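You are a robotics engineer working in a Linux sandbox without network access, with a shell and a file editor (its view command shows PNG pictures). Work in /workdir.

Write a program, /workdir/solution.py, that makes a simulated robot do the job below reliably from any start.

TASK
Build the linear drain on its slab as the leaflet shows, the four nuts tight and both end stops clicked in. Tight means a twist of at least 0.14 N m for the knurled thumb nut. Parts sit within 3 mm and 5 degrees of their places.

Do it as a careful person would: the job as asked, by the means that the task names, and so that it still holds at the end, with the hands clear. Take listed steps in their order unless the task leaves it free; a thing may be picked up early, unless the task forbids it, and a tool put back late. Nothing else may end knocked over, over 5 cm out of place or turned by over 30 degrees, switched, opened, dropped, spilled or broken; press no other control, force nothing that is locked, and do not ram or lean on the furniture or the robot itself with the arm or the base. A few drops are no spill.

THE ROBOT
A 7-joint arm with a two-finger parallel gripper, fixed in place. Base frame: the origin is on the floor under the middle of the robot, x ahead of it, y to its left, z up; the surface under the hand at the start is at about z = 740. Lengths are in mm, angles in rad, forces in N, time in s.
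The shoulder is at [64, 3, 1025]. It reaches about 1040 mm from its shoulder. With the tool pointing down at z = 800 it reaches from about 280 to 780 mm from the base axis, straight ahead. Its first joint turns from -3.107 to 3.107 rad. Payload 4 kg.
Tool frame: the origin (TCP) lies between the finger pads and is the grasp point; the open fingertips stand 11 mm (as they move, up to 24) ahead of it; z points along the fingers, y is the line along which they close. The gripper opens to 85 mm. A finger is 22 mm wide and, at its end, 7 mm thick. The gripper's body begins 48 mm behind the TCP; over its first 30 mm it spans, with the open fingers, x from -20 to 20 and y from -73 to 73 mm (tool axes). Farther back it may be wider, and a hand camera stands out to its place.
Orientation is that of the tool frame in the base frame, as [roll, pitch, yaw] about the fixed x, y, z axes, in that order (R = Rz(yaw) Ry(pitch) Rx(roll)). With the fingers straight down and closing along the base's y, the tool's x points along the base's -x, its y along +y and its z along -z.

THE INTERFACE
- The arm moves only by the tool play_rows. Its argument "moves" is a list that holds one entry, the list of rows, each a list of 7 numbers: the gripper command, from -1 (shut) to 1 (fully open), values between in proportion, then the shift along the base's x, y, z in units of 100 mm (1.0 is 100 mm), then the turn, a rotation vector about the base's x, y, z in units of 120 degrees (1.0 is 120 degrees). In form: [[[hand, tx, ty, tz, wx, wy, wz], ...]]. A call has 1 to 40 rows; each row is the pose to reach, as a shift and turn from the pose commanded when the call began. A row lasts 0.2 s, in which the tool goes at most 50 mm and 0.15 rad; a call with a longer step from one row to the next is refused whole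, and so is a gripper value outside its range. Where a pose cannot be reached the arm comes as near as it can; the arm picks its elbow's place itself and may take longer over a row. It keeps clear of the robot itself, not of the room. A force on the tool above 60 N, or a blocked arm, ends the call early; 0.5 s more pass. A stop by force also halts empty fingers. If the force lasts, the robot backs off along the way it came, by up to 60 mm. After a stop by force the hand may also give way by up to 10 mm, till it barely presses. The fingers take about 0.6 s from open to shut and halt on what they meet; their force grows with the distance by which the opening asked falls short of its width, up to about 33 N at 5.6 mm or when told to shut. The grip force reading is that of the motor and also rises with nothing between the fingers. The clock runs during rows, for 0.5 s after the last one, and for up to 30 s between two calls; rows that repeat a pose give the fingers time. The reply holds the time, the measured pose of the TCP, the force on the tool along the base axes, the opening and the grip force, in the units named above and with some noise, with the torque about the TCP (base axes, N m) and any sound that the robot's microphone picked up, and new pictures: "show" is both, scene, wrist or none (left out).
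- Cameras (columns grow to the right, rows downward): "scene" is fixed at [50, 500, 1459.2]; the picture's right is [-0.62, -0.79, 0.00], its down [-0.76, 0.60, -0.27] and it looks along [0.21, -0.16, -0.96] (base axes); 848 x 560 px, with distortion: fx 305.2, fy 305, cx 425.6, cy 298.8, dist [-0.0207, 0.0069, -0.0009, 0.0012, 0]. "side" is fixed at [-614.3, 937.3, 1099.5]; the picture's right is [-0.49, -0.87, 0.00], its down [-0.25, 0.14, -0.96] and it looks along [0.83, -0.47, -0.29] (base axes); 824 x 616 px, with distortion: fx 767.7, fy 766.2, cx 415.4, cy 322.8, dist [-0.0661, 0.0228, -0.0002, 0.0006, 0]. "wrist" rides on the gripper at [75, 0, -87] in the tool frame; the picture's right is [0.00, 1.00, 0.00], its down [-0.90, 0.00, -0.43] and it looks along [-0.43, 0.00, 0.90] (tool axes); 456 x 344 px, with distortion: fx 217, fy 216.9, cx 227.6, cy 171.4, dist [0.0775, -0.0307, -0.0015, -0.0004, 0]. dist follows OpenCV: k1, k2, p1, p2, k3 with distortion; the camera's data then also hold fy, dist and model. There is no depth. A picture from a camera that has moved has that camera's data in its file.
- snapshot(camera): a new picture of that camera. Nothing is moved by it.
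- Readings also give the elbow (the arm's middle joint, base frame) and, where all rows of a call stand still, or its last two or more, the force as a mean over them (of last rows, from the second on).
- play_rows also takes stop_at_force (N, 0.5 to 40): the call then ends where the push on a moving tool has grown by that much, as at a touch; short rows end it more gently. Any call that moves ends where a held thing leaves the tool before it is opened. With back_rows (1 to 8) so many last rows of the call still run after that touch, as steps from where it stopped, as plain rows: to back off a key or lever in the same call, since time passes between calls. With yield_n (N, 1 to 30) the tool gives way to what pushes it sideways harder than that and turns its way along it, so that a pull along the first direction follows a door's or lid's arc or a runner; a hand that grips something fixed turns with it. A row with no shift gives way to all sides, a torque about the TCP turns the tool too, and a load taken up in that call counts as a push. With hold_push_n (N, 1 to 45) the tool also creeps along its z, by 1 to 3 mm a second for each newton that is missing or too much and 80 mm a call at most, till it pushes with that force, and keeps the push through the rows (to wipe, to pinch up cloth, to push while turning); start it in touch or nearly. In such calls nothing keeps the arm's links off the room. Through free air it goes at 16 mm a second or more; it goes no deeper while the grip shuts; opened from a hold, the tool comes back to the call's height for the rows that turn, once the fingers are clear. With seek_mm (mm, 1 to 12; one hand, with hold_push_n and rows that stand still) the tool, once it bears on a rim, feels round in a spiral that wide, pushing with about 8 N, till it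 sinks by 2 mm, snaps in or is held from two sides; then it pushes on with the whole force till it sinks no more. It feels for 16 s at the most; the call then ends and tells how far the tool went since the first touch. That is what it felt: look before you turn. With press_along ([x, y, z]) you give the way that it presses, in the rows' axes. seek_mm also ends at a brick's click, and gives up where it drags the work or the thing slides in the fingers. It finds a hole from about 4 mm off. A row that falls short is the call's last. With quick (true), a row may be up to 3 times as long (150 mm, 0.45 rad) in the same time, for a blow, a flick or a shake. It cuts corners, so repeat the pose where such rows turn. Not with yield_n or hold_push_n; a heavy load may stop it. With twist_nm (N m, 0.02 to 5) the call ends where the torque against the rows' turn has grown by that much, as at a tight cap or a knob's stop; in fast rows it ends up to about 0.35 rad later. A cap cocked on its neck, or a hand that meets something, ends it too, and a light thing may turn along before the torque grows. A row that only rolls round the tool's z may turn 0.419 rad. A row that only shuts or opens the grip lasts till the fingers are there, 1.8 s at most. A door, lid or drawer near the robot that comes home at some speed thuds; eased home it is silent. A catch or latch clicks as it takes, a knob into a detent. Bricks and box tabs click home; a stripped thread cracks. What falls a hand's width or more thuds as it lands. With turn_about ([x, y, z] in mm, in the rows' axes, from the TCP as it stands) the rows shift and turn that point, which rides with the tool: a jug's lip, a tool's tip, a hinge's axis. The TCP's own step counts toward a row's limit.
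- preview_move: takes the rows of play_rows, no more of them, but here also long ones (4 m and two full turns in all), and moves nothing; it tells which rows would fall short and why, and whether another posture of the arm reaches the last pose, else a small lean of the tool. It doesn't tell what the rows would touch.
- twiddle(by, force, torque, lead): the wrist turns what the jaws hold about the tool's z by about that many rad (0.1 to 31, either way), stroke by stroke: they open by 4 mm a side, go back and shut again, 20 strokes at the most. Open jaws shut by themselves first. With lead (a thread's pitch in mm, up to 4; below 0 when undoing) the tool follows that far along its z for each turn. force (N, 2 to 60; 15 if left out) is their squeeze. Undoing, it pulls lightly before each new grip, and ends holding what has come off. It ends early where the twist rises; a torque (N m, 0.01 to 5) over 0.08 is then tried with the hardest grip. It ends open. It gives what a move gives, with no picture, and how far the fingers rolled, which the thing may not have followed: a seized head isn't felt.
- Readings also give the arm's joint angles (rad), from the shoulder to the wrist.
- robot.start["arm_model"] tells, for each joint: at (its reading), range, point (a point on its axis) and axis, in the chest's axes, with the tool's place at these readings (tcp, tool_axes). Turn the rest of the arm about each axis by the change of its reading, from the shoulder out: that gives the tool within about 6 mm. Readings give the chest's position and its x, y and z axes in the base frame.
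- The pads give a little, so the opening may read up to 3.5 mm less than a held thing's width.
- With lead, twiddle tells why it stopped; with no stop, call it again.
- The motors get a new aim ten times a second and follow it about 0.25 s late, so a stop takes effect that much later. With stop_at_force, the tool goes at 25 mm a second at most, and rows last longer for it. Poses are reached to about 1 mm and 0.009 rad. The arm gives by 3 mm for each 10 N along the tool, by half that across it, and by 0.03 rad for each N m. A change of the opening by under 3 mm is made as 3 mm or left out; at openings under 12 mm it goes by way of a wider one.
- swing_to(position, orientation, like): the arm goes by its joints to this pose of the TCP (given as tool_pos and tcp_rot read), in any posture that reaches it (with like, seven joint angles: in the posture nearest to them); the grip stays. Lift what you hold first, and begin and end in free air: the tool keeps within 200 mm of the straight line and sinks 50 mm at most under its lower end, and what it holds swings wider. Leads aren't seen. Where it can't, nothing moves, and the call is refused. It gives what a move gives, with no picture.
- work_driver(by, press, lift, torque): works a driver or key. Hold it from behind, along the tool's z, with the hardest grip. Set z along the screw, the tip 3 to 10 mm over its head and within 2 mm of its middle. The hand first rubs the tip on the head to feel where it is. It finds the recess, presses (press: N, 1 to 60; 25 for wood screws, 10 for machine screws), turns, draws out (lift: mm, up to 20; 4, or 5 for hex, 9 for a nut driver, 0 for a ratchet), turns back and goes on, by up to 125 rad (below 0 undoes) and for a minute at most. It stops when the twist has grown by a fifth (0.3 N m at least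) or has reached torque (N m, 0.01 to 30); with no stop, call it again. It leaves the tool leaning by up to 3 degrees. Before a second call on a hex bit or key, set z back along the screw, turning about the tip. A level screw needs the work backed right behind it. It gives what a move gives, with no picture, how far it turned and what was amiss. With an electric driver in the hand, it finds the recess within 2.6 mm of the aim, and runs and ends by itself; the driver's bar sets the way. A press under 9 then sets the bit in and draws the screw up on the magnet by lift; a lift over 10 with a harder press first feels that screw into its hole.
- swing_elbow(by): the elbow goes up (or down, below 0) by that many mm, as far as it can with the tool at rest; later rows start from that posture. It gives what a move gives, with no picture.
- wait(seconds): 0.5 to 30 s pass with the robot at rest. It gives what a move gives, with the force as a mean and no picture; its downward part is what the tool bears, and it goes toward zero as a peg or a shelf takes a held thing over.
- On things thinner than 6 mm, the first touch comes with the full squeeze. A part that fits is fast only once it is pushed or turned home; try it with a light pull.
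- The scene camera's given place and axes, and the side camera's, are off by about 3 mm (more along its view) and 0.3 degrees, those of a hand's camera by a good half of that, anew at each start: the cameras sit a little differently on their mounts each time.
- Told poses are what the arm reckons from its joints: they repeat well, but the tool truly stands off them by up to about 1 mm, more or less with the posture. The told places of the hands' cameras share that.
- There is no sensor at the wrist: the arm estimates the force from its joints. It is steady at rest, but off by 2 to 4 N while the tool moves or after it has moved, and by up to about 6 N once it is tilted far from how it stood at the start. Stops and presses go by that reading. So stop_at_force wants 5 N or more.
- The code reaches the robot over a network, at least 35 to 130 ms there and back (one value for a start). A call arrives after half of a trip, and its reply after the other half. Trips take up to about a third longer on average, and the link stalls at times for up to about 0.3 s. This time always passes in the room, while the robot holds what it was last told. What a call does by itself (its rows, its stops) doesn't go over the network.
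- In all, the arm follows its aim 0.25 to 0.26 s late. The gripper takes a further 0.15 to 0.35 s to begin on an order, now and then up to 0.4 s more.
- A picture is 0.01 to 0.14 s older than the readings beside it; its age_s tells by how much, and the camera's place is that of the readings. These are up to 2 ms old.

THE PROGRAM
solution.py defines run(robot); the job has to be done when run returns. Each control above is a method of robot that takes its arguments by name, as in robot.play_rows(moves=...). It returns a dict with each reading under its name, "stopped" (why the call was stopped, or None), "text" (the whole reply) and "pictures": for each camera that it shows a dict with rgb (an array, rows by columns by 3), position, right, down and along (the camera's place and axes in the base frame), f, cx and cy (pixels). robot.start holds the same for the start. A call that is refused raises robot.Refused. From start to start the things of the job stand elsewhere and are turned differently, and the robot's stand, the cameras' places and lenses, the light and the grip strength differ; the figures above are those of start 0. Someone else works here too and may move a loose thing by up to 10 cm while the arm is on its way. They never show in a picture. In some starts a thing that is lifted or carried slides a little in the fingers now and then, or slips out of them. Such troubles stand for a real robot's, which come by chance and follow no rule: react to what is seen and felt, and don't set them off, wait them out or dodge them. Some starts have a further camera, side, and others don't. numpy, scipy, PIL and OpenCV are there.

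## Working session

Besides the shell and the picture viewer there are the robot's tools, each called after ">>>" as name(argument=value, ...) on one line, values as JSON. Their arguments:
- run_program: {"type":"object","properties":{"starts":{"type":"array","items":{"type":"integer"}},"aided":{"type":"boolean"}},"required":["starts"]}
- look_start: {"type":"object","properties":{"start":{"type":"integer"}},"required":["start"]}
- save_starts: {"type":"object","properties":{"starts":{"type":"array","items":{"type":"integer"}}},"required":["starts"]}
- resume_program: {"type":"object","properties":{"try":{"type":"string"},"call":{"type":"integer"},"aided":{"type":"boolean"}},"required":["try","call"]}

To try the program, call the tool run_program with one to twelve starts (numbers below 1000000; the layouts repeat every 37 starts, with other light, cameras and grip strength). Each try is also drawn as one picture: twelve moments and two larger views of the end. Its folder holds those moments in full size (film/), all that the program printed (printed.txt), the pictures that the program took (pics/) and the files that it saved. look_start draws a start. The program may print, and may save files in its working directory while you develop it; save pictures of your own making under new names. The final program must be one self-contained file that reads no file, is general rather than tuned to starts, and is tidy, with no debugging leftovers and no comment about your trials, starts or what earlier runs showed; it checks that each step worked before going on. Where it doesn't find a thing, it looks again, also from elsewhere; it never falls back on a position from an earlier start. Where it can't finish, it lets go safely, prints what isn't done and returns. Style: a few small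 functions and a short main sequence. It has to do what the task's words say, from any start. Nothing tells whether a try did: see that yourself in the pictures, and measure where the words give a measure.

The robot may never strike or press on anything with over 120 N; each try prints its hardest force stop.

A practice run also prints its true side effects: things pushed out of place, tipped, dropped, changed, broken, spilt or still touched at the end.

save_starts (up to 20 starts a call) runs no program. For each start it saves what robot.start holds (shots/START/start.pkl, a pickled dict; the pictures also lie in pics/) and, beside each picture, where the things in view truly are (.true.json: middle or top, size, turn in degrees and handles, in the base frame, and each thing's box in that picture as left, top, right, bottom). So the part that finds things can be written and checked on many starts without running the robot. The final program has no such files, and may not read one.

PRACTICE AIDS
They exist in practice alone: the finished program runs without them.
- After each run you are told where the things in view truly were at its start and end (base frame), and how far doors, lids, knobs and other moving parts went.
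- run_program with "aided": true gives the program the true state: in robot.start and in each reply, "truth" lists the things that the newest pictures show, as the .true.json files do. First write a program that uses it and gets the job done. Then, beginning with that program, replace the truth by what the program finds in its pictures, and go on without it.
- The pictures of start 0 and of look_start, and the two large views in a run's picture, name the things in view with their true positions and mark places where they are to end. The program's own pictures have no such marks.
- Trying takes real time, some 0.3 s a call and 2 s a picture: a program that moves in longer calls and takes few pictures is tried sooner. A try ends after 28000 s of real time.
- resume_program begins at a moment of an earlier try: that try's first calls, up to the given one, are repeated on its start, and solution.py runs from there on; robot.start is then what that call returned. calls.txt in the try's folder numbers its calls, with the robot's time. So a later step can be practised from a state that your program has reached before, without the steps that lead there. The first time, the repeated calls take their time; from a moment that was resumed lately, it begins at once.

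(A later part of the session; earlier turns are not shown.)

```bash
cd /workdir/dev; cat p5_arm.py p6_bench.py
```

```text
from p4_find import *


# ---------------------------------------------------------------- the arm and the room around it

SHOULDER = np.array([60, 0, 1025.0])
UPPER_ARM, FOREARM, WRIST = 421, 314, 309.5
LENS, SIGHT = np.array([75, 0, -87.0]), unit(np.array([-0.22, 0, 0.97]))
OPEN = 85


class Mishap(Exception):
    """A step went wrong, and may be tried again after a new look."""


def pointing_down(yaw, tilt=0):
    """Tool axes with x toward yaw, and the fingers tilted that way."""
    return turn(Z, yaw) @ turn(X, 180) @ turn(Y, tilt)


def lean_and_spin(tool):
    """How the tool leans from pointing down, and how it is spun from facing away from the robot."""
    lean = swing(-Z, tool[:3, 2])
    return lean, wrapped(heading(Rotation.from_rotvec(-lean).apply(tool[:3, 0])) - heading(tool[:3, 3] - SHOULDER))


def strain(tool):
    """How awkward a tool pose is for the arm with its elbow up; infinite where it can't be had."""
    reach = tool[:3, 3] - WRIST * tool[:3, 2] - SHOULDER
    stretch, way, left = np.linalg.norm(reach), unit(reach), unit(np.cross(Z, reach))
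    if not 255 < stretch < 733:
        return np.inf
    along = (stretch ** 2 + UPPER_ARM ** 2 - FOREARM ** 2) / (2 * stretch)
    forearm = unit(reach - along * way - np.sqrt(UPPER_ARM ** 2 - along ** 2) * np.cross(way, left))
    hinge, bend = unit(np.cross(forearm, tool[:3, 2])), angle(forearm, tool[:3, 2])
    twist = abs(signed_angle(left, hinge, forearm))
    roll = max(abs(signed_angle(-hinge, tool[:3, 1], tool[:3, 2])), abs(lean_and_spin(tool)[1]))
    if bend > 110 or twist > 115 or roll > 152:
        return np.inf
    excess = np.array([300 - stretch, stretch - 685, 22 - bend, bend - 95, twist - 70, roll - 105])
    return excess.clip(0) @ (1 / 45, 1 / 30, 1 / 15, 1 / 15, 1 / 40, 1 / 40) + roll / 600


def way_between(start, goal):
    """Poses from start to goal that never spin the tool through the stop of the wrist."""
    (lean, spin), (last_lean, last_spin) = lean_and_spin(start), lean_and_spin(goal)
    shift = goal[:3, 3] - start[:3, 3]
    count = 1 + int(max(np.linalg.norm(shift) / 35, (np.degrees(np.linalg.norm(last_lean - lean)) + abs(last_spin - spin)) / 7))
    poses = []
    for share in np.linspace(0, 1, count + 1):
        place = start[:3, 3] + share * shift
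        upright = pointing_down(heading(place - SHOULDER) + spin + share * (last_spin - spin))
        poses.append(pose(place, Rotation.from_rotvec(lean + share * (last_lean - lean)).as_matrix() @ upright))
    return poses


def skin(blocks, spacing):
    """Points all over the surface of some blocks."""
    points = []
    for block in blocks:
        lines = [np.linspace(a, b, 2 + int(abs(b - a) / spacing)) for a, b in block]
        mesh = np.stack(np.meshgrid(*lines, indexing='ij'), -1)
        shell = np.ones(mesh.shape[:3], bool)
        shell[1:-1, 1:-1, 1:-1] = False
        points.append(mesh[shell])
    return np.concatenate(points)


@lru_cache(None)
def hand_points(width, opening, margin):
    """Points on the fingers as they close from opening to width, with a margin around them, and on the rest."""
    tip, outer = fingertip(width), opening / 2 + margin
    fingers = [((-x, x), (a * width / 2, a * (outer + thick)), (tip - back, tip - front)) for a in SIDES
               for x, thick, back, front in ((8, 7, 2, 0), (11 + margin, 7, 5, 2), (11 + margin, 10, 9, 5),
                                             (11 + margin, 13.5, 40, 9))]
    return skin(fingers, 2.5), skin(finger_blocks(opening)[6:] + BODY_BLOCKS, 11)


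class Ground:
    """For each millimetre of the bench, the height of what stands there and how far inside the clear top it is."""

    def __init__(self, middle, heights=None, inset=np.zeros((1500, 1500), np.float32)):
        self.middle, self.inset = middle[:2].round(), inset
        self.heights = np.full(inset.shape, middle[2], np.float32) if heights is None else heights

    def cells(self, points):
        return (np.asarray(points)[..., :2] - self.middle + 750.5).astype(np.int32).clip(0, 1499)

    def __call__(self, points, heights=None):
        cells = self.cells(points)
        return (self.heights if heights is None else heights)[cells[..., 1], cells[..., 0]]

    def under(self, things):
        """This ground with some things on it."""
        quads = [quad for thing in things for quad in apply(thing.pose, thing.shape.quads)]
        heights = np.zeros_like(self.heights)
        for quad in sorted(quads, key=lambda corners: corners[:, 2].max()):
            cv2.fillConvexPoly(heights, self.cells(quad), float(quad[:, 2].max()))
        return Ground(self.middle, np.maximum(heights, self.heights), self.inset)

    @cached_property
    def widened(self):
        return cv2.dilate(self.heights, cv2.getStructuringElement(cv2.MORPH_ELLIPSE, (15, 15)))

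    def clearance(self, tool, fine, coarse):
        """The least height over the ground of points on the tool, the coarse ones with a margin."""
        fine, coarse = apply(tool, fine), apply(tool, coarse)
        return min((fine[:, 2] - self(fine)).min(), (coarse[:, 2] - self(coarse, self.widened)).min() - 4)


class Arm:
    """Moves the tool. aim follows the commanded pose, about which the readings scatter."""

    def __init__(self, robot):
        self.robot, self.camera, self.opening, self.heard = robot, Camera(), OPEN, ''
        self.read(robot.start)

    def read(self, reply, aim=None):
        self.reply, self.width, self.force = reply, reply['width'], np.array(reply['wrist_force'])
        self.heard += str(reply.get('heard', ''))
        self.pose = pose(reply['tool_pos'], Rotation.from_euler('xyz', reply['tcp_rot']).as_matrix())
        self.arrived = aim is not None and not reply['stopped'] and np.all(
            np.abs(difference(aim, self.pose)) < (3, 3, 3, 0.03, 0.03, 0.03))
        self.readings = min(self.readings + 1, 5) if self.arrived else 1
        self.aim = nudged(aim, difference(self.pose, aim) / self.readings) if self.arrived else self.pose
        return self.arrived

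    def call(self, name, aim=None, **options):
        reply = getattr(self.robot, name)(**options)
        note_reply(name, reply, options)  # DEV
        if aim is not None and not reply['stopped'] and 'hold_push_n' not in options and np.abs(aim[:3, 3] - reply['tool_pos']).max() > 3: note('short', aim[:3, 3] - reply['tool_pos'])  # DEV
        return self.read(reply, aim)

    def follow(self, poses, **options):
        """Plays one row for each pose, and tells whether the tool got to the last."""
        for first in range(0, len(poses), 40):
            rows = [np.r_[2 * self.opening / OPEN - 1, difference(goal, self.aim) / np.repeat([100, np.radians(120)], 3)]
                    for goal in poses[first:first + 40]]
            if not self.call('play_rows', poses[first + len(rows) - 1], moves=[np.array(rows).tolist()], **options):
                return False
        return True

    def line(self, start, goal, step=35):
        change = difference(goal, start)
        count = 1 + int(max(np.linalg.norm(change[:3]) / step, np.linalg.norm(change[3:]) / 0.13))
        return [nudged(start, change * k / count) for k in range(1, count + 1)]

    def move(self, goal, step=35, **options):
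        return self.follow(self.line(self.aim, goal, step) + [goal], **options)

    def stay(self, rows, **options):
        return self.follow([self.aim] * rows, **options)

    def grip(self, opening):
        self.opening = float(np.clip(opening, 0, OPEN))
        self.stay(3)

    def swing_to(self, goal):
        """Goes by the joints, into the posture with the elbow up."""
        like = [np.radians(heading(goal[:3, 3] - SHOULDER)), 0.5, 0, 1.5, 0, 1.1, np.radians(lean_and_spin(goal)[1])]
        turns = Rotation.from_matrix(goal[:3, :3]).as_euler('xyz')
        try:
            return self.call('swing_to', goal, position=goal[:3, 3].tolist(), orientation=turns.tolist(), like=like)
        except self.robot.Refused:
            return False

    def travel(self, goal, ground, load=np.zeros((0, 3))):
        """Goes up, across and down to the goal, so that the hand and its load stay over everything."""
        fine, coarse = hand_points(round(self.width), round(max(self.width, self.opening)), 0)
        points, way = np.r_[fine[::7], coarse, load], way_between(self.aim, goal)
        level = max(step[2, 3] + 6 - ground.clearance(step, points[:1], points) for step in way)
        way = way_between(*(shifted(end, Z * max(0, level - end[2, 3])) for end in (self.aim, goal)))
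        corners = [self.aim, way[0], *way, way[-1], goal, goal]
        if self.follow([step for a, b in zip(corners, corners[1:]) for step in self.line(a, b, 45)]):
            return True
        return not self.reply['stopped'] and np.linalg.norm(difference(goal, self.pose)) < 25 and self.move(goal, 8)

    def look(self):
        self.stay(1, show='wrist')
        return View(self.reply['pictures']['wrist'], self.pose, self.width, self.camera)


def vantage(target, distance, yaw, tilt):
    """The tool pose whose camera has the target well in sight at a distance."""
    axes = pointing_down(yaw, tilt)
    return pose(target - axes @ (LENS + distance * SIGHT), axes)
from p5_arm import *


# ---------------------------------------------------------------- knowing the bench

KIT = {'channel': 1, 'carrier': 1, 'sleeve': 4, 'sieve': 1, 'bridge': 2, 'strip': 3, 'trap': 1, 'seal': 1,
       'end stop': 2, 'nut': 4}


def calibrate(arm, slab):
    """Turns the hand over the slab to learn the camera's errors and the slab's true place."""
    bearing, views = heading(slab.place - SHOULDER), []
    yaw = bearing - 90 + wrapped(heading(slab.pose[:3, 0]) - bearing + 90, 180)
    slab.pose = pose(np.r_[slab.place[:2], TABLE + 20], turn(Z, yaw))
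    for spin, tilt, height in ((0, 22, 150), (-70, -15, 120), (-130, 0, 110), (0, 0, 90), (70, -15, 120), (130, 0, 110)):
        axes = pointing_down(bearing + spin, tilt)
        if arm.follow(way_between(arm.aim, pose(slab.place - height * axes[:, 2], axes))):
            views.append(arm.look())
    for reach in (8, 4, 2):
        slab.pose = fit(views, slab.shape, slab.pose, (9, 9, 0.7, 0.1, 0.1, 3), reach, calibrate=True)[0]
    spots = apply(slab.pose, np.c_[grid(12, 7) * (1.9, 1), np.zeros(225)])
    arm.camera.grey = np.median(np.concatenate([sample(view.rgb, view.project(spots[view.sees(spots)])) for view in views]), 0)
    note('slab', slab, difference(arm.camera.error, np.eye(4)) * [1, 1, 1, 1e3, 1e3, 1e3], arm.camera.grey)  # DEV
    return views


def find_slab(arm):
    """Looks round from high up. Returns the slab and the views of it."""
    for bearing, radius in ((60, 560), (85, 560), (30, 560), (0, 520), (120, 520), (-45, 520), (-90, 520)):
        target = np.r_[SHOULDER[:2], TABLE] + turn(Z, bearing) @ X * radius
        goal, raised = vantage(target, 450, bearing, 14), shifted(arm.aim, Z * 80)
        if arm.swing_to(goal) or arm.follow(way_between(arm.aim, raised) + way_between(raised, goal)):
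            views = [arm.look()]
            for slab in Search(views, 'slab', Ground(target)).find(1, target, 450):
                return slab, views + calibrate(arm, slab)
    raise Mishap('the slab is nowhere to be seen')


def chart(views, slab, boards):
    """The bare bench, and the same with slopes rising wherever something other than its top shows behind or beside."""
    bare = Ground(slab.place - 20 * Z).under([slab, *boards])
    spots = bare.middle + grid(5, 150).reshape(301, 301, 2)[:300, :300] + 2
    points = np.dstack([spots, np.full((300, 300), TABLE)])
    total = sum(sample(np.dstack([view.tint('brown'), view.free]), view.project(points)) for view in views)
    top = np.where(bare(spots) > TABLE + 5, 1, total[..., 0] / (total[..., 1] + 0.1))
    patches = ndimage.label(ndimage.gaussian_filter(top, 4) > 0.4)[0]
    clear = ndimage.distance_transform_edt(ndimage.distance_transform_edt(patches != patches[150, 150]) < 12) > 11
    inset = 5 * (ndimage.distance_transform_edt(clear) - ndimage.distance_transform_edt(~clear))
    slopes = (-1.75 * inset).clip(0, 280) * (apply(inverse(slab.pose), points)[..., 1] > -100)
    bare.inset, slopes = (cv2.resize(image.astype(np.float32), (1500, 1500)) for image in (inset, slopes))
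    fittings = [Thing('pegs' if apply(inverse(slab.pose), board.place)[0] > 0 else 'rails', board.pose) for board in boards]
    return bare, Ground(slab.place, bare.heights + slopes, bare.inset).under(fittings)


class Bench:
    """Where the slab, the boards, the loose parts and the built parts are."""

    def __init__(self, arm):
        self.arm, self.loose, self.built, self.load = arm, [], [], None
        self.mishaps, self.luck = 0, np.random.default_rng(1)
        self.slab, views = find_slab(arm)
        table = Ground(self.slab.place - 20 * Z)
        self.room = table.under([self.slab])
        views = views[:1] + [self.view_of(apply(self.slab.pose, (300 * side, -30, 0)), 400) for side in SIDES]
        self.boards = Search(views, 'board', table, known=[self.slab]).find(2, self.slab.place, 550)
        for board in self.boards:
            away = heading(self.slab.pose[:3, 1])
            board.pose = pose(np.r_[board.place[:2], self.slab.place[2] - 14], turn(Z, away + wrapped(heading(board.pose[:3, 0]) - away, 180)))
        self.bare, self.room = chart(views, self.slab, self.boards)
        self.seek(views, ('channel', 'carrier'), TABLE + 15)
        for board in self.boards:
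            if not any(np.linalg.norm(thing.place - board.place) < 170 for thing in self.loose):
                close = self.sweep(board)
                self.bare, self.room = chart(views + close, self.slab, self.boards)
                self.seek(close, KIT, TABLE + 15)

    def whim(self):
        """A chance cost that grows with the mishaps in a row, so that a new try goes another way."""
        return self.luck.uniform(0, 0.6 * self.mishaps)

    def ground(self, *without):
        return self.room.under(thing for thing in self.loose + self.built if thing not in without)

    def view_of(self, target, distance, *more):
        """A picture of a spot from about straight above, or from as near to that as the arm gets."""
        bearing, ground, goals = heading(target - SHOULDER), self.ground().under(more), []
        for spin, tilt in product((0, -40, 40, -80, 80), (13, 0, -12, 25, 37)):
            goal = vantage(target, distance, bearing + spin, tilt)
            crowding = max(0, 15 - ground.clearance(goal, *hand_points(OPEN, OPEN, 0)))
            goals.append((min(strain(goal), 99) + abs(tilt - 13) / 30 + abs(spin) / 200 + crowding / 20, shifted(goal, Z * crowding)))
        self.arm.opening = OPEN
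        self.arm.travel(min(goals, key=lambda entry: entry[0])[1], ground)
        return self.arm.look()

    def sweep(self, base):
        """Pictures from all over a board or the slab."""
        centre = apply(inverse(self.slab.pose), base.place) + np.r_[self.luck.uniform(-12, 12, 2), 0]
        return [self.view_of(apply(self.slab.pose, centre + (x, y, 0)), 250)
                for x, y in ((-80, 90), (-80, -10), (-80, -120), (80, -120), (80, -10), (80, 90))]

    def search(self, views, kind, without=None):
        bases = [self.slab, *self.boards, *(thing for thing in self.built if thing.kind in LARGE)]
        known = [thing for thing in self.loose + self.built if thing is not without and thing not in bases]
        return Search(views, kind, self.bare.under(bases[1 + len(self.boards):]), bases, known)

    def missing(self, kind):
        return KIT[kind] - sum(thing.kind == kind for thing in self.loose + self.built)

    def seek(self, views, kinds, ceiling=np.inf, middle=None, reach=650):
        """Adds to the loose parts those of some kinds that are missing and show in the views."""
        for kind in filter(self.missing, kinds):
            self.loose += self.search(views, kind).find(self.missing(kind), self.slab.place if middle is None else middle, reach, ceiling)

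    def hidden(self, thing, view):
        """Whether other things hide much of a part in a view."""
        edges, _ = thing.shape.edges(apply(inverse(thing.pose), view.eye))
        points = apply(thing.pose, thing.shape.points[edges])
        others = [other for other in (self.slab, *self.boards, *self.loose, *self.built) if other is not thing]
        return in_sight(view, points, others).sum() < 0.7 * view.sees(points).sum()

    def refit(self, thing, views):
        """Fits a loose part to new views; forgets it if it is no longer there."""
        search = self.search(views, thing.kind, thing)
        again = search.settle(thing.pose) if search.focus(thing.place) else Thing(thing.kind, thing.pose, 0)
        note('refit', again, difference(again.pose, thing.pose) * [1, 1, 1, 57, 57, 57])  # DEV
        thing.pose, thing.score = again.pose, again.score
        there = thing.score > min(LEAST_SCORE.get(thing.kind, 1) - 0.05, 0.6)
        if not there:
            self.loose.remove(thing)
        return there

    def look_at(self, part):
        """Looks closely at a loose part and its neighbours, and seeks anew those that are not where they were."""
        view = self.view_of(part.place, max(170, 1.9 * part.shape.radius))
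        near = [thing for thing in self.loose if np.linalg.norm(thing.place - part.place) < 90 + thing.shape.radius]
        near = [thing for thing in near if thing is part
                or view.sees(apply(thing.pose, thing.shape.corners)).mean() > 0.95 and not self.hidden(thing, view)]
        gone = [thing.kind for thing in near if not self.refit(thing, [view])]
        self.seek([view], dict.fromkeys(gone), middle=part.place, reach=200)
        return view

    def look_round(self, kind, place):
        """Seeks a lost part around a place."""
        views = [self.view_of(np.r_[place[:2], TABLE + 12] + 50 * side * self.slab.pose[:3, 0], 260) for side in SIDES]
        self.seek(views, [kind], middle=place, reach=260)

    def relocate(self):
        """Follows the slab, with all that is built on it, if it has been shoved."""
        views, seen = [self.view_of(self.slab.place, 290)], self.slab.pose
        for reach in (8, 3):
            seen, borne, _ = fit(views, self.slab.shape, seen, (6, 6, 0.1, 0, 0, 2), reach, self.built)
        note('relocated', difference(seen, self.slab.pose) * [1, 1, 1, 57, 57, 57], borne)  # DEV
        if borne > 0.4 and np.linalg.norm(difference(seen, self.slab.pose) * np.repeat([1, 100], 3)) > 1.8:
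            change = seen @ inverse(self.slab.pose)
            for thing in (self.slab, *self.built):
                thing.pose = change @ thing.pose

    def find(self, kind):
        """The loose parts of a kind; if none is known, they are sought all over the bench."""
        for base in (*self.boards, self.slab):
            if not any(thing.kind == kind for thing in self.loose):
                self.seek(self.sweep(base), [kind], np.inf if base is self.slab else TABLE + 15)
        return [thing for thing in self.loose if thing.kind == kind]
```

```bash
cd /workdir/dev; cat p7_grasp.py p8_hand.py
```

```text
from p6_bench import *


# ---------------------------------------------------------------- choosing grasps

# held is the part's pose in tool axes and goal its pose where it is let go.
Grasp = namedtuple('Grasp', 'cost width held opening goal release')

# For building, a part is held from above: its width there, the tool's yaws and tilts on it,
# and where the fingertips are from its middle, across the grip and upward. The seal is held by its wall.
ANY_YAW, LENGTHWISE, CROSSWISE = range(0, 360, 15), (0, 180), (90, 270)
TOP_GRIPS = {
    'seal': (9, ANY_YAW, [0, 12, -12, -20], (23, 4)),
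    'sleeve': (17, ANY_YAW, [0], (0, 2)),
    'channel': (58, LENGTHWISE, [0, 8, 16, 24, 32], (0, 9)),
    'nut': (22, ANY_YAW, [0], (0, 5.5)),
    'end stop': (10, CROSSWISE, [0], (0, 3)),
    'trap': (43.2, ANY_YAW, [0], (0, 5.5)),
    'sieve': (12, ANY_YAW, [0], (0, 5.5)),
    'bridge': (16, CROSSWISE, [0], (0, 0.5)),
    'carrier': (46, LENGTHWISE, [0, 8, 16], (0, -2.5)),
    'strip': (39, LENGTHWISE, [0, 10], (0, 0.5)),
}

# For turning a part over, it is pinched along one of its axes: the width there, the axis and the height of the pinch.
PINCHES = {
    'channel': [(58, Y, 15)],
    'end stop': [(10, X, 0), (51, Y, 0), (32, Z, 0)],
    'bridge': [(16, X, 4), (51, Y, 0), (10, Z, 4.75)],
    'carrier': [(46, Y, 0), (9, Z, 0)],
    'strip': [(79, X, 0), (39, Y, 0), (12, Z, 0)],
}
WIDEST_AT = {'seal': 7, 'sleeve': 0, 'nut': 5, 'trap': 8.5, 'sieve': 1.8}
REVERSIBLE = ('sleeve', 'end stop', 'strip')


def tool_at(tips, axes, width):
    return pose(tips - axes[:, 2] * fingertip(width), axes)


def room_for(tool, width, ground):
    """The cost of gripping something at this tool pose, and how far the fingers may be open there."""
    effort = strain(tool)
    for cramped, (play, margin) in enumerate(((7, 4), (5, 2.5), (3.5, 1.5), (2.5, 0.5))):
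        opening = min(OPEN, round(width + 2 * play))
        if effort < np.inf and ground.clearance(tool, *hand_points(round(width), opening, margin)) > 0.8:
            return effort + cramped / 2, opening
    return np.inf, OPEN


def tilt_of(kind, place):
    tilt = angle(place[:3, 2], Z)
    return min(tilt, 180 - tilt) if kind in REVERSIBLE else tilt


def top_grips(kind):
    """Each way to hold a part from above, as a cost, the width and the part's pose in tool axes."""
    width, yaws, tilts, tips = TOP_GRIPS[kind]
    return [(abs(tilt) / 30 + rise, width, inverse(tool_at(turn(Z, yaw) @ (0, *tips) + rise * Z, pointing_down(yaw, tilt), width)))
            for yaw, tilt, rise in product(yaws, tilts, (0, 1.5))]


def building_grasp(bench, thing, seat):
    """The best grasp from above with which the part can go straight to its seat, or None."""
    if angle(thing.pose[:3, 2], Z) > 32:
        return None
    ground, grasps = bench.ground(thing), []
    goals = [seat @ pose(axes=turn(Z, yaw)) for yaw in (ANY_YAW if thing.kind in ROUND else LENGTHWISE)]
    for cost, width, held in top_grips(thing.kind):
        effort, opening = room_for(thing.pose @ inverse(held), width, ground)
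        if effort < np.inf:
            ends = [(*room_for(shifted(goal @ inverse(held), 3 * Z), width, ground), goal) for goal in goals]
            more, release, goal = min(ends, key=lambda end: end[0])
            grasps.append(Grasp(cost + effort + more + bench.whim(), width, held, opening, goal, release))
    return min((grasp for grasp in grasps if grasp.cost < np.inf), key=lambda grasp: grasp.cost, default=None)


def pinches(kind, place):
    """Width, middle and direction of each way in which the fingers can close on a part about level."""
    axes, half = place[:3, :3], SHAPES[kind].half
    ways = [(width, apply(place, Z * height), side * axes @ axis)
            for width, axis, height in PINCHES.get(kind, [(2 * half[2], Z, 0)]) for side in SIDES]
    if kind in ROUND:
        level, waist = unit(np.cross(axes[:, 2], Z + 1e-3 * X)), apply(place, Z * WIDEST_AT[kind])
        ways += [(2 * half[0], waist, turn(axes[:, 2], spin) @ level) for spin in range(0, 360, 20)]
    return [way for way in ways if abs(way[2][2]) < 0.45]


def side_grips(kind, place, depths=(9, 6, 4, 2.5, 1, -0.5, -2)):
    """Each way to pinch a part as it lies, as a cost, the width and the part's pose in tool axes."""
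    for (width, middle, across), tilt in product(pinches(kind, place), (-36, -30, -25, -15, 0, 15, 30, 45, 55, 62)):
        down = unit(across * across[2] - Z)
        axes = np.array([np.cross(across, down), across, down]).T @ turn(Y, tilt)
        for depth in depths:
            if depth + 8 * np.sin(np.radians(abs(tilt))) > 1.9:
                held = inverse(tool_at(middle + depth * axes[:, 2], axes, width)) @ place
                yield abs(tilt) / 60 + (9 - depth) ** 2 / 32 + 3 * abs(across[2]) + 2 * (width > 70), width, held


def resting_tilts(kind, held):
    """The tool's tilts at which a held part would rest on level ground, each with a cost for what is left to do."""
    x, _, z = held[:3, 0] if abs(held[1, 2]) > 0.7 else held[:3, 2]
    if kind in ROUND and abs(held[1, 2]) > 0.7:
        return [(tilt, 7.5 + tilt / 60) for tilt in (0, 20)]
    tilts = []
    for step in (0, 90, -90, 180) + (72, -72) * (kind in ('seal', 'trap', 'sieve')):
        tilt = wrapped(np.degrees(np.arctan2(x, -z)) + step)
        turned = pose(axes=pointing_down(0, tilt)) @ held
        tall = kind not in ROUND and kind != 'channel' and (SHAPES[kind].corners @ turned[2, :3]).max() > 18
        if -37 < tilt < 66:
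            tilts.append((tilt, tilt_of(kind, turned) / 12 + 20 * tall + abs(tilt) / 60))
    return tilts


def onward_grips(kind, place):
    """The grips that get a part further from the way it rests."""
    if tilt_of(kind, place) < 25:
        flip = pose(axes=turn(X, 180 * (place[2, 2] < 0)))
        return [(width, held @ flip) for cost, width, held in top_grips(kind) if cost < 1.5][::1 + 2 * (kind in ROUND)]
    return [(width, held) for _, width, held in side_grips(kind, place, (4, -0.5))
            if any(cost < tilt_of(kind, place) / 12 - 4 for _, cost in resting_tilts(kind, held))]


def free_spots(bench, thing, ground):
    """Level places with room around them, spread apart, each with a cost for how unhandy it is."""
    spots = apply(bench.slab.pose, np.c_[grid(11, 45), np.zeros(91 * 91)])
    spots[:, 2] = bench.bare(spots)
    disc = grid(0.1, 10)[np.linalg.norm(grid(0.1, 10), axis=1) <= 1]
    size = np.linalg.norm(thing.shape.half[:2]) if thing.kind not in ROUND else thing.shape.radius
    inner, outer = (ground(spots[:, None, :2] + disc * (size + more)) - spots[:, 2:] for more in (7, 26))
    inset, radius = ground(spots, ground.inset), np.linalg.norm((spots - SHOULDER)[:, :2], axis=1)
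    cost = np.linalg.norm(spots - thing.place, axis=1) / 800 + (90 - inset).clip(0) / 60 + (radius - 560).clip(0) / 150
    cost[(np.abs(inner).max(1) > 1) | (outer.max(1) > 1) | (inset < size + 28)] = np.inf
    chosen = []
    while len(chosen) < 24 and cost.min() < np.inf:
        chosen.append((cost.min() + bench.whim(), spots[cost.argmin()]))
        cost[np.linalg.norm(spots - chosen[-1][1], axis=1) < 40] = np.inf
    return chosen


def landing(kind, held, width, tilt, spots, ground):
    """Cost, opening and pose for the best way to set a held part down, so that it can be taken again."""
    ends, best = [], (np.inf, OPEN, None)
    for (cost, spot), yaw in product(spots, range(0, 360, 30)):
        axes = pointing_down(yaw, tilt) @ held[:3, :3]
        goal = pose(spot - Z * (SHAPES[kind].corners @ axes[2]).min(), axes)
        effort, release = room_for(goal @ inverse(held), width, ground)
        ends.append((cost + effort, release, goal))
    grips = onward_grips(kind, pose(axes=pointing_down(0, tilt)) @ held)
    for cost, release, goal in sorted(ends, key=lambda end: end[0])[:80]:
        if cost < best[0] - 0.3:
            cost += min([6] + [room_for(goal @ inverse(grip), span, ground)[0] for span, grip in grips])
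            best = min(best, (cost, release, goal), key=lambda end: end[0])
    return best


def turning_grasp(bench, thing):
    """The best grasp for moving a part to a free place and setting it down as near upright as one turn gets it."""
    ground, options, grasps = bench.ground(thing), {}, []
    for cost, width, held in side_grips(thing.kind, thing.pose):
        effort, opening = room_for(thing.pose @ inverse(held), width, ground)
        for tilt, more in resting_tilts(thing.kind, held) if effort < np.inf else ():
            option, alike = (cost + effort + more + bench.whim(), width, held, opening, tilt), (round(tilt), round(more), width)
            options[alike] = min(options.get(alike, option), option, key=lambda entry: entry[0])
    spots = free_spots(bench, thing, ground)
    for cost, width, held, opening, tilt in sorted(options.values(), key=lambda option: option[0]):
        if not grasps or cost < min(grasp.cost for grasp in grasps) - 1:
            more, release, goal = landing(thing.kind, held, width, tilt, spots, ground)
            grasps.append(Grasp(cost + more, width, held, opening, goal, release))
    return min((grasp for grasp in grasps if grasp.cost < np.inf), key=lambda grasp: grasp.cost, default=None)
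from p7_grasp import *


# ---------------------------------------------------------------- taking, carrying and letting go

class Load:
    """A part and the hand's hold on it."""

    def __init__(self, bench, thing, grasp):
        self.bench, self.arm, self.thing, self.grasp, self.held = bench, bench.arm, thing, grasp, grasp.held

    def tool_for(self, place):
        return place @ inverse(self.held)

    def over(self, tool):
        """A pose above the tool's from which the fingers can slide down past the part."""
        up = unit(Z - tool[:3, 1] * tool[2, 1])
        return shifted(tool, up / up[2] * max(15, 6 - self.bench.ground().clearance(tool, *hand_points(0, OPEN, 0))))

    def in_hand(self):
        least = 0.4 * self.grasp.width if self.thing.kind == 'seal' else self.grasp.width - 5
        return self.arm.opening == 0 and least < self.arm.width < self.grasp.width + 3.5

    def check(self):
        if not self.in_hand():
            raise Mishap(f'the {self.thing.kind} is not in the fingers')

    def take(self, view):
        """Looks once more from just above the part, grips it and lifts it."""
        arm, bench, thing = self.arm, self.bench, self.thing
        arm.travel(self.over(self.tool_for(thing.pose)), bench.ground())
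        close = arm.look()
        if not (bench.hidden(thing, close) or bench.refit(thing, [close]) and bench.refit(thing, [close, view])):
            raise Mishap(f'the {thing.kind} has moved')
        tool = self.tool_for(thing.pose)
        above, arm.opening, bench.load = self.over(tool), self.grasp.opening, self
        if not (arm.follow(arm.line(arm.aim, above) + [above] * 4) and arm.move(tool, 4, stop_at_force=8)):
            raise Mishap(f'the fingers did not get round the {thing.kind}')
        arm.grip(0)
        self.held = shifted(self.held, apply(inverse(arm.pose), tool[:3, 3]) * (1, 0, 1))
        self.check()
        arm.move(above, 8)
        if self.in_hand() and arm.pose[2, 3] < above[2, 3] - 7:
            arm.move(tool, 4)
            raise Mishap(f'the {thing.kind} is stuck')
        bench.loose.remove(thing)
        self.check()

    def regard(self, view):
        """Finds out how the part sits in the fingers, where it may have slid or tipped."""
        search, tool, slack = Search([view], self.thing.kind, self.bench.bare), view.tool, (1, 0.15, 1, 0.2, 1.5, 0.2)
        if search.focus(tool[:3, 3]):
            slides = np.array(list(product(range(-6, 7, 2), [0], range(-4, 13, 2), [0], np.radians(range(-16, 17, 4)), [0])))
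            poses = np.array([tool @ nudged(self.held, slide) for slide in slides])
            likeliest = poses[(search.rate(poses) - np.abs(slides) @ (0.015, 0, 0.006, 0, 0.25, 0)).argmax()]
            kept, slid = (search.trial(place, slack, (3, 2), tool[:3, :3]) for place in (tool @ self.held, likeliest))
            note('held', self.thing.kind, *[x for t in (kept, slid) for x in (difference(inverse(tool) @ t.pose, self.held)[[0, 1, 2, 4]] * [1, 1, 1, 57], t.score)])  # DEV
            self.held = inverse(tool) @ (slid if slid.score > kept.score + 0.14 else kept).pose

    def carry(self, place):
        """Brings the part to a pose and returns the view from there."""
        arrived = self.arm.travel(self.tool_for(place), self.bench.ground(), apply(self.held, self.thing.shape.points))
        self.check()
        if not arrived:
            raise Mishap(f'the arm did not get there with the {self.thing.kind}')
        view = self.arm.look()
        self.regard(view)
        return view

    def let_go(self, opening):
        self.arm.grip(opening)
        self.bench.load = None
        self.arm.move(shifted(self.arm.aim, Z * 30), 8)

    def set_down(self, place, opening):
        self.carry(shifted(place, Z * 10))
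        self.arm.move(self.tool_for(place), 2, stop_at_force=6)
        self.let_go(opening)
        self.bench.loose.append(Thing(self.thing.kind, place))

    def put_aside(self):
        """Frees the hand after a mishap."""
        arm, kind, ground = self.arm, self.thing.kind, self.bench.ground()
        if self.in_hand() and self.thing not in self.bench.loose:
            arm.move(shifted(arm.aim, Z * 25), 8)
            tilt, _ = min(resting_tilts(kind, self.held), key=lambda entry: abs(entry[0]), default=(0, 0))
            spots = free_spots(self.bench, Thing(kind, arm.pose @ self.held), ground)
            cost, opening, place = landing(kind, self.held, self.grasp.width, tilt, spots, ground)
            with suppress(Mishap):
                if cost < np.inf:
                    return self.set_down(place, opening)
            if self.in_hand():
                arm.move(shifted(arm.aim, -Z * min(100, arm.aim[2, 3] - TABLE)), 2.5, stop_at_force=6)
        self.let_go(max(self.grasp.opening, arm.width + 4))


def turn_over(bench, thing, view):
    """Moves a part to a free place and sets it down there nearer to upright. Tells whether it could be gripped."""
    grasp = thing in bench.loose and turning_grasp(bench, thing)
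    if grasp:
        note('turning', thing, grasp.cost, grasp.width, grasp.opening, 'tool', (thing.pose @ inverse(grasp.held))[:3, 1:3].T.ravel(), Thing(thing.kind, grasp.goal), (grasp.goal @ inverse(grasp.held))[:3, 2])  # DEV
        load = Load(bench, thing, grasp)
        load.take(view)
        load.set_down(grasp.goal, grasp.release)
    if not grasp: note('NO GRASP', thing)  # DEV
    return bool(grasp)


def make_room(bench, thing):
    """Moves a neighbour away from a part that the fingers can't get at."""
    def gap(other):
        return np.linalg.norm(other.place - thing.place) - other.shape.radius - thing.shape.radius + 20 * other.tries

    for other in sorted((other for other in bench.loose if other is not thing and gap(other) < 50), key=gap)[:1]:
        other.tries += 1
        turn_over(bench, other, bench.look_at(other))


def fetch(bench, kind, seat):
    """Takes a part of the kind from above, turning it upright first if need be."""
    def trouble(thing):
        return tilt_of(kind, thing.pose) / 30 - thing.place[2] / 20 + 2 * thing.tries + 2 * bench.whim()

    for _ in range(8):
        thing = min(bench.find(kind), key=trouble, default=None)
        if thing is None:
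            raise Mishap(f'no {kind} is to be seen')
        view = bench.look_at(thing)
        thing.tries += 1
        if kind in REVERSIBLE and thing.pose[2, 2] < 0:
            thing.pose = thing.pose @ pose(axes=turn(X, 180))
        grasp = thing in bench.loose and building_grasp(bench, thing, seat)
        if grasp:
            note('building', thing, grasp.cost, grasp.opening, grasp.release, heading((thing.pose @ inverse(grasp.held))[:3, 0]), heading((grasp.goal @ inverse(grasp.held))[:3, 0]))  # DEV
            load = Load(bench, thing, grasp)
            load.take(view)
            return load
        if not turn_over(bench, thing, view) and thing.tries > 1 and thing in bench.loose:
            make_room(bench, thing)
    raise Mishap(f'there is no way to grip the {kind}')
```

```bash
cd /workdir/dev; cat p9_job.py; cat t33.py; cat t23.py; cat dv.py; cat devlog.py
```

```text
from p8_hand import *


# ---------------------------------------------------------------- the job

# For each kind, in the leaflet's order: what it is built on, where its underside sits on that, how high over its seat
# it first meets something, the push that it is given, and the places on its top where its height is felt afterwards.
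Step = namedtuple('Step', 'host spots entry push tops')
STEPS = {
    'seal': Step('slab', [(0, 0, 8)], 14, 12, []),
    'sleeve': Step('slab', [(x, y, 0) for x, y in STUDS], 48, 0, []),
    'channel': Step('slab', [(0, 0, 12)], 18, 15, []),
    'nut': Step('slab', [(x, y, 35) for x, y in STUDS], 13, 0, [(0, 0, 14)]),
    'end stop': Step('channel', [(131 * side, 0, 1.5) for side in SIDES], 22, 32, [(0, 0, 16)]),
    'trap': Step('channel', [(0, 0, -18.7)], 17, 15, []),
    'sieve': Step('channel', [(0, 0, -7.3)], 16, 0, [(0, 0, 15)]),
    'bridge': Step('channel', [(70 * side, 0, -0.5) for side in SIDES], 24, 0, [(0, 0, 9.75)]),
    'carrier': Step('channel', [(0, 0, 23)], 9, 0, [(66 * side, 0, -0.2) for side in SIDES]),
    'strip': Step('carrier', [(x, 0, 0.3) for x in (81.5, -81.5, 0)], 12, 0, [(0, 0, 6)]),
}
THREAD, TWIST, TRIES = 6.5, 0.22, 10


def host_of(bench, kind):
    return next(thing for thing in [bench.slab, *bench.built] if thing.kind == STEPS[kind].host)


def seat_of(bench, kind, spot):
    return host_of(bench, kind).pose @ pose(spot + Z * SHAPES[kind].half[2])


def line_up(load, local):
    """Holds the part just over its seat, and returns the seat as the picture from there shows it."""
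    bench, kind = load.bench, load.thing.kind
    host = host_of(bench, kind)
    view = load.carry(shifted(host.pose @ local, Z * (STEPS[kind].entry + 7)))
    blockers = [thing for thing in [*bench.built, Thing(kind, view.tool @ load.held)] if thing is not host]
    seen, borne, length = fit([view], host.shape, host.pose, (1, 1, 0.2, 0, 0, 0.2), 4, blockers)
    note('host', difference(seen, host.pose)[[0, 1, 2, 5]] * [1, 1, 1, 57], borne, length)  # DEV
    if host.kind == 'channel':
        host.pose = seen
    return seen @ local


def lower(load, goal):
    """Lets the part down into its seat, feeling for the way if it catches. Tells whether it got there."""
    arm, kind = load.arm, load.thing.kind
    step, tool = STEPS[kind], load.tool_for(goal)
    home = tool[2, 3] + {'nut': THREAD + 2.3, 'strip': 3}.get(kind, 3.7)
    arm.move(shifted(tool, Z * (step.entry + 4)), 5)
    arm.move(shifted(tool, -Z), 2, stop_at_force=6)
    note('lowered', difference(arm.pose, tool)[:3])  # DEV
    if load.in_hand() and arm.pose[2, 3] > home:
        arm.stay(10, hold_push_n=10, seek_mm=3, press_along=[0, 0, -1])
        note('sought', difference(arm.pose, tool)[:3])  # DEV
    if load.in_hand() and step.push and arm.pose[2, 3] < home + 3:
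        arm.stay(8, hold_push_n=step.push, press_along=[0, 0, -1])
        note('pushed', difference(arm.pose, tool)[:3])  # DEV
    load.check()
    down = arm.pose[2, 3] < home
    if not down:
        arm.move(shifted(tool, Z * (step.entry + 10)), 5)
    return down


def screw(arm, by, lead):
    """Turns the nut between the fingers, and tells what stopped it, if anything."""
    arm.call('twiddle', by=by, force=15, torque=TWIST, lead=lead)
    arm.opening = 34
    return str(arm.reply['stopped'] or '')


def withdraw(arm):
    """Lifts the hand and rolls the wrist away from its stops."""
    arm.move(shifted(arm.aim, Z * 30), 8)
    arm.move(nudged(arm.aim, np.r_[0, 0, 0, -0.4 * arm.reply['joint angles'][6] * Z]))


def install(bench, kind, spot):
    seat = seat_of(bench, kind, spot)
    load = fetch(bench, kind, seat)
    local = inverse(host_of(bench, kind).pose) @ load.grasp.goal
    if not any(lower(load, line_up(load, local)) for _ in range(3)):
        raise Mishap(f'the {kind} does not go into its seat')
    if kind == 'nut':
        screw(bench.arm, 4, 1.0)
        bench.load = None
        withdraw(bench.arm)
    else:
        load.let_go(load.grasp.release)


def seated(bench, kind, seat):
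    """The part, if one of two pictures shows it at its seat."""
    seat = shifted(seat, Z * THREAD * (kind == 'nut') / 2)
    for aside in (0, 45):
        view = bench.view_of(seat[:3, 3] + aside * seat[:3, 1], max(160, 1.5 * SHAPES[kind].radius) + aside, Thing(kind, seat))
        search = Search([view], kind, bench.bare, [bench.slab, *bench.built])
        search.focus(seat[:3, 3])
        starts = [shifted(seat, along * seat[:3, 0]) for along in ((0, 2.5, -2.5) if kind == 'strip' else [0])]
        thing = max((search.trial(start, (1.5, 1.5, 0.2 + 2 * (kind == 'nut'), 0, 0, 1.5)) for start in starts),
                    key=lambda other: other.score)
        note('inspected', kind, difference(thing.pose, seat)[[0, 1, 2, 5]] * [1, 1, 1, 57], thing.score)  # DEV
        if thing.score > 0.55 and np.linalg.norm(thing.place[:2] - seat[:2, 3]) < (6 if kind == 'strip' else 3.5):
            return thing
    return None


def reach_for(bench, seat, point, width, opening, yaws=CROSSWISE):
    """Brings the fingertips down to a point on a seated part."""
    arm = bench.arm
    tool = min((seat @ tool_at(np.array(point), pointing_down(yaw), width) for yaw in yaws), key=strain)
    arm.opening = opening
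    arm.travel(shifted(tool, Z * 16), bench.ground())
    arm.move(tool, 2.5, stop_at_force=6)
    return tool


def press(bench, seat, point, push=5):
    """Presses on a part with shut fingers, and tells how far it stands over its seat there."""
    arm = bench.arm
    tool = reach_for(bench, seat, point, 0, 0)
    arm.stay(8, hold_push_n=push)
    proud = arm.pose[2, 3] - tool[2, 3]
    note('pressed', proud)  # DEV
    arm.move(shifted(arm.aim, Z * 25), 5)
    return proud


def run_nut(bench, seat, by):
    """Turns a nut on its stud until something stops it, and tells whether that was the full twist."""
    arm, stop = bench.arm, ''
    place = reach_for(bench, seat, 8 * Z, 22, 34)[:3, 3]
    for depth in (0, 1, 2, 2):
        if not stop:
            arm.move(pose(place - depth * Z, arm.aim[:3, :3]), 2)
            stop = screw(arm, by, 0.2 * np.sign(by))
    arm.grip(34)
    withdraw(arm)
    return 'torque asked for' in stop


def tighten(bench, seat):
    """Screws a nut down until it takes the twist. One that binds or spins on the way is screwed off again."""
    tight = any(run_nut(bench, seat, 25) for _ in range(3))
    down = tight and press(bench, seat, STEPS['nut'].tops[0]) < 2.5
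    if not down:
        run_nut(bench, seat, -25)
    return down


def true_up(bench, strip, seat):
    """Slides a strip along the carrier until the picture shows it at its place."""
    arm = bench.arm
    for tolerance in (1.4, 1.4, 1.8, 2.2):
        error = (seat[:3, 3] - strip.place) @ seat[:3, 0]
        if abs(error) < tolerance:
            return True
        reach_for(bench, strip.pose, 1.5 * Z, 39, 53, LENGTHWISE)
        arm.grip(0)
        arm.move(shifted(arm.aim, error * seat[:3, 0] + Z * 0.5), 1)
        arm.grip(53)
        arm.move(shifted(arm.aim, Z * 25), 8)
        bench.built.remove(strip)
        strip.pose = (seated(bench, 'strip', seat) or strip).pose
        bench.built.append(strip)
    return False


def secure(bench, thing, seat):
    """Tightens, clicks in or trues up a part where that is called for, and feels whether it is right down."""
    kind, heard = thing.kind, bench.arm.heard
    note('heard', heard)  # DEV
    if kind == 'nut':
        return tighten(bench, seat)
    if kind == 'end stop' and heard.rfind('snap') <= heard.rfind('pop'):
        press(bench, seat, STEPS[kind].tops[0], 42)
    if kind == 'strip' and not true_up(bench, thing, seat):
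        return False
    return all(-3.5 < press(bench, seat, point) < 1.8 for point in STEPS[kind].tops)


def attempt(bench, kind, spot):
    """One try at building a part in. After a mishap it first frees the hand and sees where things have gone."""
    if bench.load:
        bench.load.put_aside()
    if bench.mishaps:
        bench.relocate()
    seat, lost = seat_of(bench, kind, spot), bench.mishaps and bench.missing(kind)
    thing = lost and seated(bench, kind, seat)
    if not thing:
        if lost:
            bench.look_round(kind, seat[:3, 3])
        install(bench, kind, spot)
        thing = seated(bench, kind, seat_of(bench, kind, spot))
    if not thing:
        raise Mishap(f'the {kind} is not in its seat')
    bench.built.append(thing)
    if not secure(bench, thing, seat_of(bench, kind, spot)):
        bench.loose.append(bench.built.pop())
        raise Mishap(f'the {kind} is not fast in its seat')


def build(bench, kind, spot):
    """Builds one part in, trying again after mishaps."""
    bench.arm.heard = ''
    for bench.mishaps in range(TRIES):
        try:
            return attempt(bench, kind, spot)
        except Mishap as mishap:
            note('MISHAP', mishap)  # DEV
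            if bench.mishaps == TRIES - 1:
                raise


def run(robot):
    arm, bench = Arm(robot), None
    work = [(kind, spot) for kind, step in STEPS.items() for spot in step.spots]
    try:
        bench = dev_bench(globals(), arm, work)  # DEV
        bench = bench or Bench(arm)
        while work:
            save_state(bench)  # DEV
            build(bench, *work[0])
            work.pop(0)
        save_state(bench)  # DEV
        print('The drain is built.')
    except Mishap as mishap:
        print(f'Stopped, as {mishap}. Not done: {", ".join(kind for kind, _ in work)}.')
        if bench and bench.load:
            bench.load.put_aside()
    arm.move(shifted(arm.aim, Z * 80))
from dv import *
from p9_job import *
import copy
b,V=bench('021_start94',31)
cs=sorted(V);vs=[V[c] for c in (cs[0],cs[7],cs[8])]
s=Search(vs,'board',Ground(b.slab.place-20*Z),known=[b.slab]);s.focus(b.boards[0].place)
P=b.boards[0].pose
for d in range(-110,30,10):
    p=shifted(P,P[:3,0]*d);print(d,s.rate(p[None]).round(2),end=' ')
print();print(s.settle(shifted(P,P[:3,0]*-78)))
ims=[]
for v in vs[:2]:
    w=copy.copy(v);w.rgb=np.dstack([v.tint('wood')]*3)*255;ims.append(draw(w,[],1.4))
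b,V=bench('021_start95',31);cs=[c for c in sorted(V) if c<=31][-6:];t=[x for x in b.loose if x.kind=='seal'][0]
s=b.search([V[c] for c in cs],'seal',t);s.focus(t.place);print(t,b.bare(t.place[None],b.bare.inset))
for v,l in s.near[:2]: ims.append(draw(v,[(t.shape,t.pose)],1.4))
sheet(ims,2)
# offline: survey again from the saved pictures
from dv import *
from p9_job import *
import sys,p4_find
for d in sorted(sum((glob.glob(f'/workdir/runs/{a}*') for a in sys.argv[1:]),[])):
    run=d.split('/')[-1];first=sorted(glob.glob(d+'/state*.pkl'))
    if not first: continue
    b,V=bench(run,int(first[0][-8:-4]));cs=[c for c in V if c<=int(first[0][-8:-4])];t0=time.time()
    log=[];p4_find.note=lambda *a:log.append(a)
    b.bare,b.room=chart([V[c] for c in cs[:1]+cs[7:]],b.slab,b.boards);b.loose=[t for t in b.loose if t.kind in LARGE]
    b.seek([V[c] for c in cs[-6:]],KIT,TABLE+15)
    false={}
    for a in log:
        if not any(np.linalg.norm(a[4].place-t.place)<12 and t.kind==a[1] for t in b.loose): false.setdefault(a[1],[]).append((a[4].score,b.bare(a[4].place[None],b.bare.inset)[0]))
    print(run[-3:].strip('t'),f'{time.time()-t0:.0f}s missing',{k:b.missing(k) for k in KIT if b.missing(k)},'low',[f'{t.kind} {t.score:.2f} {tilt_of(t.kind,t.pose):.0f}' for t in b.loose if t.score<.76],'false',{k:f'{len(v)}x{max(v)[0]:.2f}@{max(v)[1]:.0f}' for k,v in false.items()},flush=True)
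# dev helpers for the tidy library
import sys,glob,json,re,time
from p3_view import *
from cam import load
from mont import mont
np.set_printoptions(precision=2,suppress=True,linewidth=200)
CAM=pose((75,0,-87),np.array([[0,1,0],[-.902,0,-.4318],[-.4318,0,.902]]).T)
def loadview(f,camera,width=85):
    p=load(f);C=pose(p['position'],Rotation.from_matrix(np.array([p['right'],p['down'],p['along']]).T).as_matrix())
    return View(p,C@inverse(CAM),width,camera)
def draw(view,things,k=2,crop=None,size=None):
    U=[]
    for shape,place in things:
        i,o=shape.edges(apply(inverse(place),view.eye));u=view.project(apply(place,shape.points[i]));U.append(u[sample(view.free,u)>.5])
    lo=np.zeros(2,int);im=view.rgb.clip(0,255).astype(np.uint8)[:,:,::-1]
    if crop is not None:
        c=view.project(things[0][1][:3,3]);r=int(crop*217/np.linalg.norm(things[0][1][:3,3]-view.eye));lo=(c-r).astype(int)
        im=cv2.getRectSubPix(im,(2*r+1,2*r+1),tuple(map(float,lo+r)));k=size/(2*r+1)
    im=cv2.resize(im,None,fx=k,fy=k,interpolation=cv2.INTER_CUBIC)
    for u in U:
        for a in u: cv2.circle(im,tuple(((a-lo+.5)*k).astype(int)),1 if k>2.5 else 0,(0,0,255),-1)
    return im
def show(T): 
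    return f"{T[:3,3]} z{T[:3,2]} yaw{heading(T[:3,0]):.2f}"
NAMES={'outlet seal':'seal','height sleeve':'sleeve','drain channel':'channel','support bridge':'bridge','odour trap':'trap','hair sieve':'sieve','tile carrier':'carrier','stone strip':'strip','knurled thumb nut':'nut','end stop':'end stop'}
def truth(d):
    T=json.load(open(d+'/truth.json'));return T['things'] if isinstance(T,dict) else T
import pickle
def state(run,call=None):
    from p4_find import Thing
    f=sorted(glob.glob(f'/workdir/runs/{run}/state*.pkl'));f=f[-1] if call is None else f'/workdir/runs/{run}/state{call:04d}.pkl'
    S=pickle.load(open(f,'rb'));cam=Camera();cam.error=S['err'];cam.grey=S['grey']
    for k in('slab','boards','loose','built'): S[k]=[Thing(*x) for x in S[k]]
    S['slab']=S['slab'][0];S['cam']=cam;return S
def runviews(run,cam):
    """call number (log numbering) -> View"""
    L=[l for l in open(f'/workdir/runs/{run}/log.txt') if l.startswith(' #') and "'show'" in l]
    F=[f for f in sorted(glob.glob(f'/workdir/runs/{run}/pics/*_wrist.png'))]
    F=F[len(F)-len(L):]
    class Lazy(dict):
        def __getitem__(s,k):
            v=dict.__getitem__(s,k)
            if isinstance(v,tuple): v=loadview(v[0],cam,v[1]);s[k]=v
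            return v
    return Lazy({int(l.split()[0][1:]):(f,float(re.search(r' w ([\d.]+)',l).group(1))) for l,f in zip(L,F)})
class FakeArm: pass
def bench(run,call):
    import p9_job
    a=FakeArm();a.camera=Camera();b=p9_job.load_state(vars(p9_job),a,run,call);p9_job.DEV.out='print';return b,runviews(run,b.arm.camera)
def crop(view,point,r=45,size=375,things=()):
    return draw(view,[(Shape([box((0,.01),(0,.01),(0,.01))]),pose(point))]+[(t.shape,t.pose) for t in things],crop=r,size=size)[:size,:size]
def sheet(ims,cols=4,out='m1.png'):
    h=max(i.shape[0] for i in ims);w=max(i.shape[1] for i in ims)
    ims=[cv2.copyMakeBorder(i,0,h-i.shape[0],0,w-i.shape[1],0) for i in ims];ims+=[ims[0]*0]*(-len(ims)%cols)
    cv2.imwrite(out,np.vstack([np.hstack(ims[k:k+cols]) for k in range(0,len(ims),cols)]))
import numpy as np,os,time,pickle,re
import cv2; cv2.setNumThreads(1)
try:
    from threadpoolctl import threadpool_limits; threadpool_limits(1)
except Exception: pass
np.set_printoptions(precision=2,suppress=True,linewidth=250)
class DEV:
    out=None;calls=0
def note(*a):
    t=' '.join(f'{x:.2f}' if isinstance(x,(float,np.floating)) else str(x) for x in a)
    t=re.sub(r' +',' ',t).replace('[ ','[').replace(' ]',']')
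    if DEV.out=='print': print(t)
    elif DEV.out is None:
        with open('log.txt','a') as f: print(t,file=f)
def note_reply(name,r,options):
    DEV.calls+=1
    rest=[l for l in r['text'].split('\n') if not l.startswith(('chest','elbow','joint','time','tool_pos','tcp_rot','wrist_','width','gripper_f')) and l.strip()]
    note(f'  #{DEV.calls}',name,{k:v for k,v in options.items() if k not in('moves','position','orientation','like')} or '',f"t{r['time']}",np.array(r['tool_pos']),'F',np.array(r['wrist_force']),'w',r['width'],'g',r['gripper_force'],'q',np.round(r['joint angles'],1),re.sub(r'; the commanded pose.*?got','',' | '.join(rest))[:400],'STOP' if r['stopped'] else '')
def keep(name,x):
    pickle.dump(x,open(name+'.pkl','wb'))
def save_state(b,first=False):
    if not os.path.exists('grounds.npz'): np.savez_compressed('grounds.npz',bare=b.bare.heights.astype(np.float32),room=b.room.heights.astype(np.float32),inset=b.bare.inset.astype(np.float16))
    t=lambda L:[(x.kind,x.pose,x.score) for x in L]
    keep(f'state{DEV.calls:04d}',dict(slab=t([b.slab]),boards=t(b.boards),loose=t(b.loose),built=t(b.built),err=b.arm.camera.error,grey=b.arm.camera.grey,middle=b.bare.middle,aim=b.arm.aim,opening=b.arm.opening))
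    note('STATE',DEV.calls,'built',len(b.built),'loose',len(b.loose),f'cpu {time.process_time():.0f}')
def load_state(G,arm,folder,call):
    S=pickle.load(open(f'/workdir/runs/{folder}/state{call:04d}.pkl','rb'));N=np.load(f'/workdir/runs/{folder}/grounds.npz')
    b=G['Bench'].__new__(G['Bench']);t=lambda L:[G['Thing'](*x) for x in L]
    b.arm=arm;b.slab=t(S['slab'])[0];b.boards=t(S['boards']);b.loose=t(S['loose']);b.built=t(S['built']);b.mishaps=0;b.load=None;b.luck=np.random.default_rng(1)
    inset=N['inset'].astype(np.float32);b.bare=G['Ground'](S['middle'],N['bare'],inset);b.room=G['Ground'](S['middle'],N['room'],inset)
    arm.camera.error=S['err'];arm.camera.grey=S['grey'];arm.opening=S['opening'];DEV.calls=call
    return b
def dev_bench(G,arm,work):
    """On a resumed try, loads the state named in /workdir/dev/resume.txt."""
    if arm.robot.start['time']<1:
        import json; json.dump(arm.robot.start.get('truth'),open('truth.json','w'));return None
    folder,call=open('/workdir/dev/resume.txt').read().split();b=load_state(G,arm,folder,int(call));del work[:len(b.built)];return b
```

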